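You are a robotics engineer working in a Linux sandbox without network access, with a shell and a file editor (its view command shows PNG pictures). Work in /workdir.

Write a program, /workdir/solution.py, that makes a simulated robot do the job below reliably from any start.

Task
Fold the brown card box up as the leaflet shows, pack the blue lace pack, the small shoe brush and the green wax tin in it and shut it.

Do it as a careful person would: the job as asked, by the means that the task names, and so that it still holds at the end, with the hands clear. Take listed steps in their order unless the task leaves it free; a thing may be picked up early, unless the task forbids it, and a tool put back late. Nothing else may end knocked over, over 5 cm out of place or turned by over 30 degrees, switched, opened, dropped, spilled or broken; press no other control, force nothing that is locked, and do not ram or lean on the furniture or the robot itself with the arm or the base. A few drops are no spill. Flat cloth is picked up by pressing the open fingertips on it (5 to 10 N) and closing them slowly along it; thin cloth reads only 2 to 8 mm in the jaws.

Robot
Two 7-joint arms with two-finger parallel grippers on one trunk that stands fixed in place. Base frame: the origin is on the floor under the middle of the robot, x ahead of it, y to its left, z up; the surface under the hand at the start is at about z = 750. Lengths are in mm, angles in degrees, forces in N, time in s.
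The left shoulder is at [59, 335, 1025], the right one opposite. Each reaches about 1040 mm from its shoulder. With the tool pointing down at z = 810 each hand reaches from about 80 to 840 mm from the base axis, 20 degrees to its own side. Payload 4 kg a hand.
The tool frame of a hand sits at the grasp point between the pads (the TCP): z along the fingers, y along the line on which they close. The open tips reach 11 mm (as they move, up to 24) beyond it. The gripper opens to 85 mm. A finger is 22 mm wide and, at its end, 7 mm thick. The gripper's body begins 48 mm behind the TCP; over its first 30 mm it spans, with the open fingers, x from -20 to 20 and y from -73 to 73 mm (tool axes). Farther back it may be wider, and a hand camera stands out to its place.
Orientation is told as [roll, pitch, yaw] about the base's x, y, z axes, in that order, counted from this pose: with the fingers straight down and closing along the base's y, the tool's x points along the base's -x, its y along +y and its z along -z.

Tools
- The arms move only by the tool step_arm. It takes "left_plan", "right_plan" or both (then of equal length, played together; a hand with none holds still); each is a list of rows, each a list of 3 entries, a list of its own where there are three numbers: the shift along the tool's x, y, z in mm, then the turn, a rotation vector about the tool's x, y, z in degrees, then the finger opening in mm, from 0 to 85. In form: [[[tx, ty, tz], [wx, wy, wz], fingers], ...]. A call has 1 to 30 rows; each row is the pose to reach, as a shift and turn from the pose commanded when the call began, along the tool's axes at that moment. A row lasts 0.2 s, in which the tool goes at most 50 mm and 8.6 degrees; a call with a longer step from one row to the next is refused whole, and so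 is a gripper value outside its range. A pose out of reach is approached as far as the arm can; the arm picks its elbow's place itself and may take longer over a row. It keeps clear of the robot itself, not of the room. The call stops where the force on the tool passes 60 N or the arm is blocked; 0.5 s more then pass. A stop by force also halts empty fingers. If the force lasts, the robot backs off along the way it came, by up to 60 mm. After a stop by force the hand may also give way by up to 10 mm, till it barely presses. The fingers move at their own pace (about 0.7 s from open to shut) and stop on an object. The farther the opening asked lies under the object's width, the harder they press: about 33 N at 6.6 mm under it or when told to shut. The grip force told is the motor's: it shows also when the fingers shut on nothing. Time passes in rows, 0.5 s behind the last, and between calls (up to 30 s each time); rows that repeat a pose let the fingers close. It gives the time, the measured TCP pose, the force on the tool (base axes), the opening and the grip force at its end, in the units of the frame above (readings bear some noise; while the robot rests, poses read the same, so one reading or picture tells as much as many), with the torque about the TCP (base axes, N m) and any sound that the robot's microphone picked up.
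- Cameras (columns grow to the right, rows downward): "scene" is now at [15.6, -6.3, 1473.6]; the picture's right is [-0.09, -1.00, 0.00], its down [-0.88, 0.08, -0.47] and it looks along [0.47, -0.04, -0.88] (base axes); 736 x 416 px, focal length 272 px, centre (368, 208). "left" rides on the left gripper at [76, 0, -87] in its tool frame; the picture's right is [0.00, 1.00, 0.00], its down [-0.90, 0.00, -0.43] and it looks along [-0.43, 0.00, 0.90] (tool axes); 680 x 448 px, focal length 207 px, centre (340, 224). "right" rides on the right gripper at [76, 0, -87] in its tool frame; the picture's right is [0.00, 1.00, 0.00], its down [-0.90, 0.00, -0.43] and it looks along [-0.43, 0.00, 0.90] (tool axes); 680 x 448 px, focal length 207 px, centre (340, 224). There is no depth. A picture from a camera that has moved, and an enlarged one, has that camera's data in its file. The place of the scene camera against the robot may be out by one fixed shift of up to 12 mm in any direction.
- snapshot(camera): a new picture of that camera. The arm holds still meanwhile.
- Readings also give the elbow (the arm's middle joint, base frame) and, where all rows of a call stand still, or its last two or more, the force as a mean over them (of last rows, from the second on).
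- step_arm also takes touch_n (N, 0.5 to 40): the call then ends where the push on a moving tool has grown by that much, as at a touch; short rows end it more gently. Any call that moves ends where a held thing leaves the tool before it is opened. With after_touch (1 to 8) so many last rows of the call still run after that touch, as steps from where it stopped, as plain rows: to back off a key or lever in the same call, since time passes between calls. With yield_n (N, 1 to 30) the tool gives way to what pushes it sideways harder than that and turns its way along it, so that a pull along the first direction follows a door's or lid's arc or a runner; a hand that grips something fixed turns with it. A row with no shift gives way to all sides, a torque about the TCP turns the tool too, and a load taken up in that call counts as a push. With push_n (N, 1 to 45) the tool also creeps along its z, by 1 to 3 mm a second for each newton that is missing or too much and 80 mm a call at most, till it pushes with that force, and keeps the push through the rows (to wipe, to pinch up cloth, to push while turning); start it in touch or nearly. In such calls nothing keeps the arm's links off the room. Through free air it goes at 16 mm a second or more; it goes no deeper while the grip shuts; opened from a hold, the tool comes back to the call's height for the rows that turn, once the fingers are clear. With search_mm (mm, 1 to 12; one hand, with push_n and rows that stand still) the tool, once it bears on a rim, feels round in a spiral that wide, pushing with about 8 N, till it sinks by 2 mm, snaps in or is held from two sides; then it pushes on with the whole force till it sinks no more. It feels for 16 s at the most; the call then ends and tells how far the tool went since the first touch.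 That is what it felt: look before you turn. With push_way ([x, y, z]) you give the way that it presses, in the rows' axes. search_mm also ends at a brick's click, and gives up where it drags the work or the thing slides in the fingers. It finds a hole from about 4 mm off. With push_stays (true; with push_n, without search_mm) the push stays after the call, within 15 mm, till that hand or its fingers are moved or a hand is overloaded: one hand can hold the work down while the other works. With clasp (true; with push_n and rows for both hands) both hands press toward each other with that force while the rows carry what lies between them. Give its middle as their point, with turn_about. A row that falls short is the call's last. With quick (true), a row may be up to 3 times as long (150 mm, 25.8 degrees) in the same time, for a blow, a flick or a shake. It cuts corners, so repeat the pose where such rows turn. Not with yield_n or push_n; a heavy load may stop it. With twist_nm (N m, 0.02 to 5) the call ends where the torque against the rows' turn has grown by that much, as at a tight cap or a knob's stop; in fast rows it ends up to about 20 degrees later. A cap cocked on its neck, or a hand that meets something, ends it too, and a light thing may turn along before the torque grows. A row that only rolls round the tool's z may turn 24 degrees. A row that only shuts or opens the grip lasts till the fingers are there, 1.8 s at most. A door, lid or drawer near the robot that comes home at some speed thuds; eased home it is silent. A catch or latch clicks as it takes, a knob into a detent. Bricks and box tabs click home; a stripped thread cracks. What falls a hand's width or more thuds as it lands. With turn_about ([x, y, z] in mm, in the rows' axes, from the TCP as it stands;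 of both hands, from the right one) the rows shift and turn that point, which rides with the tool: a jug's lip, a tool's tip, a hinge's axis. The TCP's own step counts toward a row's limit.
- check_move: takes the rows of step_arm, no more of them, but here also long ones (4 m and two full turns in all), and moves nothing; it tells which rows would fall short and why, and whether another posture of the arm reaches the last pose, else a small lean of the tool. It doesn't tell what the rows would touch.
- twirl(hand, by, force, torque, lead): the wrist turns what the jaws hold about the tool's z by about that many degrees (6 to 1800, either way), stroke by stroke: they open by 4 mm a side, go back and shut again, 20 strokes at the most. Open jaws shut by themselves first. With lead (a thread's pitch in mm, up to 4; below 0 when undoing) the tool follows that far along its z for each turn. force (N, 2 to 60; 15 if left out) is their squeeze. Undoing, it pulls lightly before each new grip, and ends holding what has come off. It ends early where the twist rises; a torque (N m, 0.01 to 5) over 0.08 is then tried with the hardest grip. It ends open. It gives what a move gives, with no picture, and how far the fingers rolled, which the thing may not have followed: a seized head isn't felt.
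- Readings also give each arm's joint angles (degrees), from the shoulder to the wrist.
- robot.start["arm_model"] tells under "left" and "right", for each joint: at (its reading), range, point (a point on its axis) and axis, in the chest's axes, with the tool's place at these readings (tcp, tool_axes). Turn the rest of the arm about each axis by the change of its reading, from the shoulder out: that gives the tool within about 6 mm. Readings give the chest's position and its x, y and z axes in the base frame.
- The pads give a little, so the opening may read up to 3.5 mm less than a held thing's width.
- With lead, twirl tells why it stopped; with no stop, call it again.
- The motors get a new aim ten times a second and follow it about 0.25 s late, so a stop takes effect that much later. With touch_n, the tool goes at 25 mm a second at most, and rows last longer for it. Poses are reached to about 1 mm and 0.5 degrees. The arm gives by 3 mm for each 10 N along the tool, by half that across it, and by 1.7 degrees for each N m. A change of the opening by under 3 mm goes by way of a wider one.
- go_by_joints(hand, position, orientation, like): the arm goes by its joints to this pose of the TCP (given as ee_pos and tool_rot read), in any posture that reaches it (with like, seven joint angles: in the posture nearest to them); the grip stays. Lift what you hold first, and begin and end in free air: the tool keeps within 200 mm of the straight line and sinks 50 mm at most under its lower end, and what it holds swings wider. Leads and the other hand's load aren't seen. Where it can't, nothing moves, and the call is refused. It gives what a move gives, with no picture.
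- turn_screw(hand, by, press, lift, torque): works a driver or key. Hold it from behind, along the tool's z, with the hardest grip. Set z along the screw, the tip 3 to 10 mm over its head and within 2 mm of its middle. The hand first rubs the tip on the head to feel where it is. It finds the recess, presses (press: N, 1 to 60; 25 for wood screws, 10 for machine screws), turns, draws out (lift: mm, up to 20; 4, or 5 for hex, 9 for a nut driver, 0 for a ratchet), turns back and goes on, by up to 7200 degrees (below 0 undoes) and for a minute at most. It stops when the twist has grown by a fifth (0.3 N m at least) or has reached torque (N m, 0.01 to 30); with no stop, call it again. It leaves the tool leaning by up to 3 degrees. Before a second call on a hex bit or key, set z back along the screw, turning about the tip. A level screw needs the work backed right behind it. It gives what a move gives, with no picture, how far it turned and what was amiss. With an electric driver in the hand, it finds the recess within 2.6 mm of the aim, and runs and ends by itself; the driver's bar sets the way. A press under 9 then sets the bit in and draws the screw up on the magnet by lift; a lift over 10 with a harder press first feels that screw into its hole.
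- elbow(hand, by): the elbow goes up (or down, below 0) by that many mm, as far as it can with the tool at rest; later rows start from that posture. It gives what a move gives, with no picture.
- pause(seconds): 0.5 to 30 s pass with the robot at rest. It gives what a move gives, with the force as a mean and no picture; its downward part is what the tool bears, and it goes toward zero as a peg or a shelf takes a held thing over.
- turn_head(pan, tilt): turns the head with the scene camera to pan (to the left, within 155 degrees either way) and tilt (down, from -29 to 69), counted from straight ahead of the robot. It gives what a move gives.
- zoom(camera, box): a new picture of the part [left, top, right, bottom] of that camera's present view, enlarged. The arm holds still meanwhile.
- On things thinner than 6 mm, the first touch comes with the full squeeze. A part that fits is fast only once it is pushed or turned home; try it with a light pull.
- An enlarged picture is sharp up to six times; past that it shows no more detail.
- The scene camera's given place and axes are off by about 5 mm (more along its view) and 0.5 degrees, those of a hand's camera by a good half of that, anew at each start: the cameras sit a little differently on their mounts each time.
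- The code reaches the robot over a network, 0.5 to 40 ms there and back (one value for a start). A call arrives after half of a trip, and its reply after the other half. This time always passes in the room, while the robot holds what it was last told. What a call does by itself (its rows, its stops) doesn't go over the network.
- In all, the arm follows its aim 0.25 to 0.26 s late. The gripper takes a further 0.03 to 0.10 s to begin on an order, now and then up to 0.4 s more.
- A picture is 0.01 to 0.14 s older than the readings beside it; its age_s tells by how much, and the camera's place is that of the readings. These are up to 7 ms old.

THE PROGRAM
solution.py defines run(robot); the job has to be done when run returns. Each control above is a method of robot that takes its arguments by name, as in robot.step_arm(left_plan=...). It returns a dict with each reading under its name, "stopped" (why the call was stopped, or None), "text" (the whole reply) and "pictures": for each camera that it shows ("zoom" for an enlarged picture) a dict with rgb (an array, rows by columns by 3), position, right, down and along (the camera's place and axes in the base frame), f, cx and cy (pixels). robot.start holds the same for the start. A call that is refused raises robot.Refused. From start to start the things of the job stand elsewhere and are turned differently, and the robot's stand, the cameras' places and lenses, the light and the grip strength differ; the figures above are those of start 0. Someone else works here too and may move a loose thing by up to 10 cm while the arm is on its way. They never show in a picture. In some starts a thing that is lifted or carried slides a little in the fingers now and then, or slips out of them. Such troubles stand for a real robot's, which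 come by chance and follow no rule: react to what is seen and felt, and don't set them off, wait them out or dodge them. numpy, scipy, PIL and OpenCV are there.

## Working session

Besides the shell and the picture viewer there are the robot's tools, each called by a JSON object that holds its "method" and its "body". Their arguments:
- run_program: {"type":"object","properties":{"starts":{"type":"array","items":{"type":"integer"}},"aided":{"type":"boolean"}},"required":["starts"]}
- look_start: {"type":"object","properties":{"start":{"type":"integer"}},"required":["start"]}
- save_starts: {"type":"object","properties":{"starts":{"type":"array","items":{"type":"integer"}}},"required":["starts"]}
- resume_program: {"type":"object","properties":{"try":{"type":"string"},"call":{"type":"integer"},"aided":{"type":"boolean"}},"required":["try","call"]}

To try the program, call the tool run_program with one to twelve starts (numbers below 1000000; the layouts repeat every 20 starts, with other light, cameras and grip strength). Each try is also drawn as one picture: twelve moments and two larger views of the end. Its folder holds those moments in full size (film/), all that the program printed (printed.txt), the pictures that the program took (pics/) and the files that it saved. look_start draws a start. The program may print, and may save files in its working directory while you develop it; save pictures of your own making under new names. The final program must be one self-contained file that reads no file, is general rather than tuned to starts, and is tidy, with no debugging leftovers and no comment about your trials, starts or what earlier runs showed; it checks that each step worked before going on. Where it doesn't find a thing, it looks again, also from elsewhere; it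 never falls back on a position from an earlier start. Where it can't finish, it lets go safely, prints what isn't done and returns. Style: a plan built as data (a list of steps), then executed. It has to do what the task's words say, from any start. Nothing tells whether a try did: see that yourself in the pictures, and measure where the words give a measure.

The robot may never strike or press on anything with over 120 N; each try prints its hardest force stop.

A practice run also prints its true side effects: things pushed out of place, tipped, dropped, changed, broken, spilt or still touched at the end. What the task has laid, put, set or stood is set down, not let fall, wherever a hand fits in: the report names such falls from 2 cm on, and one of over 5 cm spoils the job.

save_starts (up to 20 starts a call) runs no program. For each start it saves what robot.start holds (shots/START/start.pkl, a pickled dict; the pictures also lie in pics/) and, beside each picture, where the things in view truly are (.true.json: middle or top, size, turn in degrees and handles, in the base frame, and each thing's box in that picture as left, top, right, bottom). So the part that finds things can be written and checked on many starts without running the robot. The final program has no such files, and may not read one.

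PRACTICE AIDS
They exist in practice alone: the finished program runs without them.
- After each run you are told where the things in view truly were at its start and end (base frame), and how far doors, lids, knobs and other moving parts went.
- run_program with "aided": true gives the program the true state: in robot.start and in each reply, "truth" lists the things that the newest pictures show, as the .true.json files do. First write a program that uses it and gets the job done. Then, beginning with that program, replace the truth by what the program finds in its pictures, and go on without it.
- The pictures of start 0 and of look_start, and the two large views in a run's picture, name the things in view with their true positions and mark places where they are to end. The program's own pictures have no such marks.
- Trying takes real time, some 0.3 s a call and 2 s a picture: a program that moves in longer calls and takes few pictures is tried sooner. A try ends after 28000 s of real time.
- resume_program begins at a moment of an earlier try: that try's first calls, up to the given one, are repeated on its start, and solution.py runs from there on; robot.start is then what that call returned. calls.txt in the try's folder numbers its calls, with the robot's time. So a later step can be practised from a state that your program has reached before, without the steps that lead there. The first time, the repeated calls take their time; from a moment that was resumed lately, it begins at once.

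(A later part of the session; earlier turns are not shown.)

```bash
cd /workdir; ls -la . dev dev/src
```

```text
.:
total 64
drwxr-xr-x  9 agent agent  4096 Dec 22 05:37 .
drwxr-xr-x 22 root  root   4096 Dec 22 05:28 ..
drwxr-xr-x  2 agent agent  4096 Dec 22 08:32 __pycache__
drwxr-xr-x  3 agent agent  4096 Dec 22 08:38 dev
drwxr-xr-x  2 agent agent  4096 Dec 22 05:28 pics
drwxr-xr-x 38 agent agent  4096 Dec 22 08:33 runs
drwxr-xr-x 22 agent agent  4096 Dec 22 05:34 shots
-rw-r--r--  1 agent agent 21942 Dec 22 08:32 solution.py
drwxr-xr-x  3 agent agent  4096 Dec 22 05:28 start0
drwxr-xr-x  2 agent agent  4096 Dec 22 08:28 tmp
-rw-r--r--  1 agent agent   538 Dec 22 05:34 tools_sum.py

dev:
total 84
drwxr-xr-x 3 agent agent  4096 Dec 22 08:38 .
drwxr-xr-x 9 agent agent  4096 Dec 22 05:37 ..
-rw-r--r-- 1 agent agent   265 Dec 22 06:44 dry.py
-rw-r--r-- 1 agent agent  1424 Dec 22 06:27 e1.py
-rw-r--r-- 1 agent agent  2205 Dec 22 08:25 e2.py
-rw-r--r-- 1 agent agent  2154 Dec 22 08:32 e3.py
-rw-r--r-- 1 agent agent  7350 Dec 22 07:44 lib.py
-rwxr-xr-x 1 agent agent   111 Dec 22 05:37 mk.sh
-rw-r--r-- 1 agent agent  6911 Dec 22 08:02 mock.py
-rwxr-xr-x 1 agent agent   429 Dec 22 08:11 show.sh
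drwxr-xr-x 2 agent agent  4096 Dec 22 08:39 src
-rw-r--r-- 1 agent agent 12438 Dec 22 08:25 st.py
-rw-r--r-- 1 agent agent  1780 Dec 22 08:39 tv.py
-rw-r--r-- 1 agent agent  1203 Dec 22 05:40 vis.py

dev/src:
total 28
drwxr-xr-x 2 agent agent  4096 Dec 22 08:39 .
drwxr-xr-x 3 agent agent  4096 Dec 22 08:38 ..
-rw-r--r-- 1 agent agent  5555 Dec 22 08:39 a_geom.py
-rw-r--r-- 1 agent agent 10025 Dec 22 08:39 b_sight.py
```

```bash
cd /workdir/dev; cat src/a_geom.py; cat src/b_sight.py; cat tv.py
```

```text
"""Folds the card box, packs the three things in it and shuts it.

Millimetres and degrees throughout. Hand poses are written in the box's frame: its origin is on
the table under the middle of the box's floor, a points to the far side, b to the front wall.
"""
import math
import re
from collections import namedtuple

import cv2
import numpy as np
from scipy.ndimage import map_coordinates
from scipy.optimize import least_squares
from scipy.spatial.transform import Rotation

TABLE = 750.0
HANDS = ('left', 'right')
FAR, NEAR = 1, -1
FRONT, BACK = 1, -1


class Trouble(Exception):
    """A step did not go as it should."""


# ---------------------------------------------------------------------------------- geometry

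def vec(*values):
    return np.array(values, float)


def unit(v):
    v = np.asarray(v, float)
    return v / np.linalg.norm(v)


def cos_sin(angle):
    return math.cos(math.radians(angle)), math.sin(math.radians(angle))


def wrap(angle, period=360):
    return (angle + period / 2) % period - period / 2


def turned(axis, angle):
    x, y, z = unit(axis)
    c, s = cos_sin(angle)
    cross = np.array([[0, -z, y], [z, 0, -x], [-y, x, 0]])
    return np.eye(3) + s * cross + (1 - c) * cross @ cross


X, Y, UP = np.eye(3)


class Place(namedtuple('Place', 'x y yaw')):
    """A place and heading on the table."""

    @property
    def axes(self):
        return turned(UP, self.yaw)

    def to_base(self, points):
        return np.asarray(points, float) @ self.axes.T + (self.x, self.y, TABLE)

    def from_base(self, points):
        return (np.asarray(points, float) - (self.x, self.y, TABLE)) @ self.axes

    def distance(self, other):
        return math.hypot(self.x - other.x, self.y - other.y)

    def turn_to(self, other):
        return wrap(other.yaw - self.yaw)

    def toward(self, other, share):
        return Place(self.x + share * (other.x - self.x), self.y + share * (other.y - self.y),
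                     self.yaw + share * self.turn_to(other))


# ---------------------------------------------------------------------------------- the blank

CARD = 3.0
Panel = namedtuple('Panel', 'parent outward crease outline')
SIDE = {FAR: 'far side', NEAR: 'near side'}
WING = {FAR: 'far wing', NEAR: 'near wing'}
EAR = {(FAR, FRONT): 'far front ear', (NEAR, FRONT): 'near front ear',
       (FAR, BACK): 'far back ear', (NEAR, BACK): 'near back ear'}


def blank_panels():
    """Each panel's parent, the way it lies from it, its crease's offset and its flat outline."""
    def whole(half):
        return np.array(half + [(-a, b) for a, b in reversed(half)], float)

    panels = {
        'floor': Panel(None, None, 0, whole([(86.5, -76.5), (86.5, 76.5)])),
        'front wall': Panel('floor', Y, 76.5, whole([(88, 76.5), (88, 124.2)])),
        'wall top': Panel('front wall', Y, 124.2, whole([(84, 124.2), (84, 131.6)])),
        'inner wall': Panel('wall top', Y, 131.6, whole(
            [(83.6, 131.6), (81, 179), (65, 179), (63, 182), (33, 182), (31, 179)])),
        'back wall': Panel('floor', -Y, 76.5, whole([(86, -76.5), (86, -124.2)])),
        'lid': Panel('back wall', -Y, 124.2, whole([(82.5, -124.2), (82.5, -267.3)])),
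        'flap': Panel('lid', -Y, 267.3, whole([(77, -267.3), (65.5, -306.5)])),
    }
    for s in (FAR, NEAR):
        mirror = vec(s, 1)
        panels[SIDE[s]] = Panel('floor', s * X, 86.5, mirror * [
            (86.5, -74), (134.5, -74), (134.5, 74), (86.5, 74)])
        panels[EAR[s, FRONT]] = Panel(SIDE[s], Y, 74, mirror * [
            (90, 74), (133, 74), (133, 115), (123, 134.5), (90, 134.5)])
        panels[EAR[s, BACK]] = Panel(SIDE[s], -Y, 74, mirror * [
            (89.3, -74), (132.5, -74), (132.5, -108.5), (122.3, -127.7), (89.3, -127.7)])
        panels[WING[s]] = Panel('lid', s * X, 82.5, mirror * [
            (82.5, -130), (97, -137), (107, -147), (115, -160), (122, -174), (122, -245),
            (82.5, -260)])
    return panels


PANELS = blank_panels()
FLAT = {name: 0.0 for name in PANELS if name != 'floor'}


def fold_up(angles):
    """The turn and shift that take each panel from the flat blank to its folded place."""
    frames = {'floor': (np.eye(3), np.zeros(3))}
    for name, angle in ((name, angles[name]) for name in FLAT):
        panel = PANELS[name]
        axes, shift = frames[panel.parent]
        turn = turned((panel.outward[1], -panel.outward[0], 0), angle)
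        pivot = panel.outward * panel.crease + UP * CARD / 2
        frames[name] = axes @ turn, shift + axes @ (pivot - turn @ pivot)
    return frames


def at_height(points, height):
    return np.column_stack([points, np.full(len(points), float(height))])


def along_outline(outline, spacing, margin):
    """Points spread over an outline's edges, and the edges' directions there."""
    points, ways = [], []
    for start, end in zip(outline, np.roll(outline, -1, axis=0)):
        length = np.linalg.norm(end - start)
        way = (end - start) / length
        for d in np.arange(margin, length - margin + 0.01, spacing):
            points.append(start + d * way)
            ways.append(way)
    return np.array(points), np.array(ways)


RIMS = {name: along_outline(panel.outline, 4.0, 3.0) for name, panel in PANELS.items()}


def slabs(place, angles, names=PANELS):
    """The corners of both faces of each panel, in the base frame."""
    frames = fold_up(angles)
    for name in names:
        axes, shift = frames[name]
        yield [place.to_base(at_height(PANELS[name].outline, z) @ axes.T + shift)
               for z in (0, CARD)]


# ---------------------------------------------------------------------------------- pictures

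CARD_TINT = (0.41, 0.14)


class View:
    """A picture whose colours are measured against the green of the table."""

    def __init__(self, picture, camera):
        self.camera = camera
        self.place = np.asarray(picture['position'], float)
        self.axes = np.column_stack([picture['right'], picture['down'], picture['along']])
        self.focal = picture['f']
        self.centre = vec(picture['cx'], picture['cy']) - 0.5
        rgb = cv2.GaussianBlur(np.asarray(picture['rgb'], np.float32), (0, 0), 0.6) + 1
        self.shape = rgb.shape[:2]
        red, green, blue = np.moveaxis(rgb, -1, 0)
        redness, yellowness = np.log(red / green), np.log(green / blue)
        greenish = (redness < -0.1) & (yellowness > 0.04) & (green > 25)
        if camera.green is None and greenish.mean() > 0.02:
            camera.green = np.median(redness[greenish]), np.median(yellowness[greenish])
        table_red, table_yellow = camera.green or (-0.22, 0.16)
        self.red, self.yellow = redness - table_red, yellowness - table_yellow
        self.light = np.log(green)
        lit = green > 14
        self.table = lit & (np.hypot(self.red, self.yellow) < 0.14)
        self.card = lit & (np.hypot(self.red - CARD_TINT[0], self.yellow - CARD_TINT[1]) < 0.17)
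        self.warmth = red - green * math.exp(table_red + CARD_TINT[0] / 2)

    def eye(self, mount=None):
        """The camera's true place and axes."""
        mount = self.camera.mount if mount is None else mount
        tilt = Rotation.from_rotvec(np.radians(mount[3:])).as_matrix()
        return self.place + self.axes @ mount[:3], self.axes @ tilt

    def project(self, points, mount=None):
        place, axes = self.eye(mount)
        local = (np.asarray(points, float) - place) @ axes
        return self.centre + self.focal * local[..., :2] / np.maximum(local[..., 2:], 1)

    def sample(self, layer, pixels, outside=0.0):
        return map_coordinates(layer.astype(np.float32, copy=False),
                               [pixels[..., 1], pixels[..., 0]], order=1, cval=outside)

    def mm_per_pixel(self, point):
        return np.linalg.norm(np.asarray(point) - self.place) / self.focal

    def onto_plane(self, points, height):
        """Where points seem to lie on a level plane."""
        place = self.eye()[0]
        share = (TABLE + height - place[2]) / (points[..., 2:] - place[2])
        return (place + share * (points - place))[..., :2]

    def plan(self, layer, corner, size, cell, height, outside=0.0):
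        """A layer seen from above on a level plane; rows go along y and columns along x."""
        x, y = np.meshgrid(corner[0] + cell * np.arange(size[0]),
                           corner[1] + cell * np.arange(size[1]))
        pixels = self.project(np.stack([x, y, np.full_like(x, TABLE + height, float)], -1))
        return self.sample(layer, pixels, outside)


class Camera:
    """What is learnt about one camera: the error of its mount and its colour cast."""

    def __init__(self, slack):
        self.slack = np.repeat(slack, 3)
        self.mount = np.zeros(6)
        self.green = None


def silhouette(shape, solids, to_pixels):
    mask = np.zeros(shape, np.uint8)
    for faces in solids:
        corners = np.clip(to_pixels(np.vstack(faces)), -5000, 5000)
        hull = cv2.convexHull(np.round(corners * 16).astype(np.int32))
        cv2.fillConvexPoly(mask, hull, 1, cv2.LINE_8, 4)
    return mask


# ---------------------------------------------------------------------------------- the box

def search_box(view, angles, guess, reach, turns):
    """The place within reach of the guess where the box's shape best covers the card seen."""
    cell, half = 4.0, 430
    evidence = cv2.GaussianBlur(view.card.astype(np.float32) - view.table, (0, 0),
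                                0.5 * cell / view.mm_per_pixel(guess.to_base((0, 0, 0))))
    centre = vec(guess.x, guess.y)
    cells = int(2 * half / cell)
    size = cells + int(2 * reach / cell)
    ground = view.plan(evidence, centre - half - reach, (size, size), cell, CARD)
    best = (-np.inf, guess)
    for yaw in guess.yaw + np.asarray(turns, float):
        shape = silhouette((cells, cells), slabs(guess._replace(yaw=yaw), angles),
                           lambda p: (view.onto_plane(p, CARD) - centre + half) / cell)
        halo = cv2.dilate(shape, np.ones((9, 9), np.uint8))
        template = 2 * shape.astype(np.float32) - halo
        scores = cv2.matchTemplate(ground, template, cv2.TM_CCORR) / shape.sum()
        _, score, _, cell_at = cv2.minMaxLoc(scores)
        if score > best[0]:
            best = score, Place(*(centre - reach + cell * np.array(cell_at)), yaw)
    return best[1]


def rim_points(marks, place, angles):
    """Base-frame places of points that ride on panels, given as {panel: flat points}."""
    frames = fold_up(angles)
    return place.to_base(np.vstack([points @ frames[name][0].T + frames[name][1]
                                    for name, points in marks.items()]))


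def outline_marks(view, place, angles):
    """Points on the rims of the faces in view that bound the box, with their outward normals."""
    shape = silhouette(view.shape, slabs(place, angles), view.project)
    eye = place.from_base(view.eye()[0])
    gap = 2 + CARD / view.mm_per_pixel(place.to_base((0, 0, 0)))
    marks, normals = {}, []
    for name, (axes, shift) in fold_up(angles).items():
        points, ways = RIMS[name]
        middle = np.append(points.mean(0), 0)
        facing = unit(eye - axes @ middle - shift) @ axes[:, 2]
        rim = at_height(points, CARD * (facing > 0))
        pixels, ahead, inside = (view.project(place.to_base(flat @ axes.T + shift))
                                 for flat in (rim, rim + at_height(ways, 0), middle))
        normal = (ahead - pixels)[:, ::-1] * (1, -1)
        normal /= np.linalg.norm(normal, axis=1)[:, None] + 1e-9
        depth = ((pixels - inside) * normal).sum(1)
        normal *= np.sign(depth)[:, None]
        bare = np.all([view.sample(shape, pixels + d * normal, 1) < 0.5
                       for d in (gap, gap + 3)], 0) & (np.abs(depth) > 2.5)
        marks[name] = rim[bare]
        normals.append(normal[bare])
    return marks, np.vstack(normals)


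def find_edges(view, pixels, normals, reach, gap):
    """How far out along each normal the card's face ends with the table behind; else nan."""
    behind = 2 * round(gap)
    steps = np.arange(-reach - 3, reach + behind / 2 + 2.01, 0.5)
    line = pixels[:, None] + steps[:, None] * normals[:, None]
    warmth = view.sample(view.warmth, line)
    card, table = (view.sample(layer, line) > 0.5 for layer in (view.card, view.table))
    k = np.arange(6, len(steps) - behind - 3)
    level = 0.36 * np.maximum(warmth[:, k - 4], warmth[:, k - 6])
    before, after = warmth[:, k] - level, warmth[:, k + 1] - level
    edge = (before > 0) & (after <= 0) & card[:, k - 4] & table[:, k + behind + 3]
    spots = steps[k] + 0.5 * before / np.maximum(before - after, 1e-6)
    nearest = np.argmin(np.where(edge, np.abs(steps[k]), np.inf), axis=1)
    return np.where(edge.any(1), spots[np.arange(len(pixels)), nearest], np.nan)


Fit = namedtuple('Fit', 'place angles agreement')


def fit_box(views, place, angles, free=(), cameras=(), reaches=(14, 7, 3, 2)):
    """Draws the box's outline onto the edges seen.

    Besides the place, the angles of the free panels and the mounts of the given cameras are
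    adjusted. The agreement is the share of the outline in open view that lies on an edge.
    """
    start = np.concatenate([place, [angles[name] for name in free], np.zeros(len(views)),
                            *[camera.mount for camera in cameras]])
    slack = np.concatenate([(30, 30, 10), np.full(len(free), 6.0), np.full(len(views), 0.3),
                            *[camera.slack for camera in cameras]])
    cuts = np.cumsum([3, len(free), len(views)])

    def unpack(values):
        spot, folds, blooms, mounts = np.split(values, cuts)
        return (Place(*spot), {**angles, **dict(zip(free, folds))}, blooms,
                dict(zip(cameras, mounts.reshape(-1, 6))))

    def misfit(values, sightings):
        spot, folds, blooms, mounts = unpack(values)
        parts = [((view.project(rim_points(marks, spot, folds), mounts.get(view.camera)) - edges)
                  * normals).sum(1) + bloom
                 for view, bloom, (marks, normals, edges) in zip(views, blooms, sightings)]
        return np.concatenate(parts + [(values - start) / slack])

    values = start.copy()
    for reach in reaches:
        spot, folds, _, _ = unpack(values)
        sightings, agreeing, in_view = [], 0, 0
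        for view in views:
            scale = view.mm_per_pixel(spot.to_base((0, 0, 0)))
            marks, normals = outline_marks(view, spot, folds)
            pixels = view.project(rim_points(marks, spot, folds))
            gap = 2 + CARD / scale
            offsets = find_edges(view, pixels, normals, max(2, round(reach / scale)), gap)
            hit = np.isfinite(offsets)
            open_view = np.all([view.sample(view.card | view.table, pixels + d * normals) > 0.5
                                for d in (-3, gap + 1)], 0)
            agreeing += (np.abs(offsets[hit]) < max(1.5, 1.5 / scale)).sum()
            in_view += (open_view | hit).sum()
            keep = np.split(hit, np.cumsum([len(points) for points in marks.values()]))
            sightings.append(({name: marks[name][k] for name, k in zip(marks, keep)},
                              normals[hit], (pixels + offsets[:, None] * normals)[hit]))
        values = least_squares(misfit, values, args=(sightings,), loss='cauchy', max_nfev=8,
                               f_scale=max(0.7, reach / 4), x_scale=slack).x
        for camera, mount in unpack(values)[3].items():
            camera.mount = mount
    return Fit(*unpack(values)[:2], agreeing / max(in_view, 60 * len(views)))

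import sys,time,glob,json,re; sys.path.insert(0,'/workdir/dev')
from vis import load,montage
from PIL import Image
exec(open('/workdir/dev/src/a_geom.py').read()); exec(open('/workdir/dev/src/b_sight.py').read())
def truth(n):
    T={t['name']:t for t in json.load(open('/workdir/shots/%d/pics/000_scene.true.json'%(n%20)))['things']}
    for c in ('left','right'):
        for t in json.load(open('/workdir/shots/%d/pics/000_%s.true.json'%(n%20,c)))['things']: T.setdefault(t['name'],t)
    return T
def truebox(n):
    "least squares over the rounded panel middles"
    T=truth(n); b=T['brown card box']; yaw=wrap(b['yaw']-180)
    M={'':(0,0),' back wall':(0,-100.8),' front wall':(0,100.8),' left side':(110.5,0),' right side':(-110.5,0)}
    P=[(M[k],T['brown card box'+k]['centre'][:2]) for k in M if 'brown card box'+k in T]
    V={' back wall':(0,-76.5),' front wall':(0,76.5),' left side':(86.5,0),' right side':(-86.5,0)}
    P+=[(V[k],T['brown card box'+k]['pivot'][:2]) for k in V if 'brown card box'+k in T]
    A=at_height(np.array([p[0] for p in P]),0); B=np.array([p[1] for p in P])
    r=least_squares(lambda v:(Place(*v).to_base(A)[:,:2]-B).ravel(),[b['centre'][0],b['centre'][1],yaw]); return Place(*r.x)
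def draw(view,rgb,fit,k=2):
    im=cv2.resize(rgb,None,fx=k,fy=k,interpolation=cv2.INTER_CUBIC)
    marks,normals=outline_marks(view,fit.place,fit.angles); px=view.project(rim_points(marks,fit.place,fit.angles)); off=find_edges(view,px,normals,3,2+3/view.mm_per_pixel(fit.place.to_base((0,0,0))))
    for p,o in zip(px,off): cv2.circle(im,tuple(np.round(((p+.5)*k-.5)*16).astype(int).tolist()),20,(255,0,0) if not np.isfinite(o) else (0,255,255) if abs(o)<1 else (255,255,0),-1,cv2.LINE_AA,4)
    return im
def f1(v): return ' '.join('%6.2f'%x for x in v)
```

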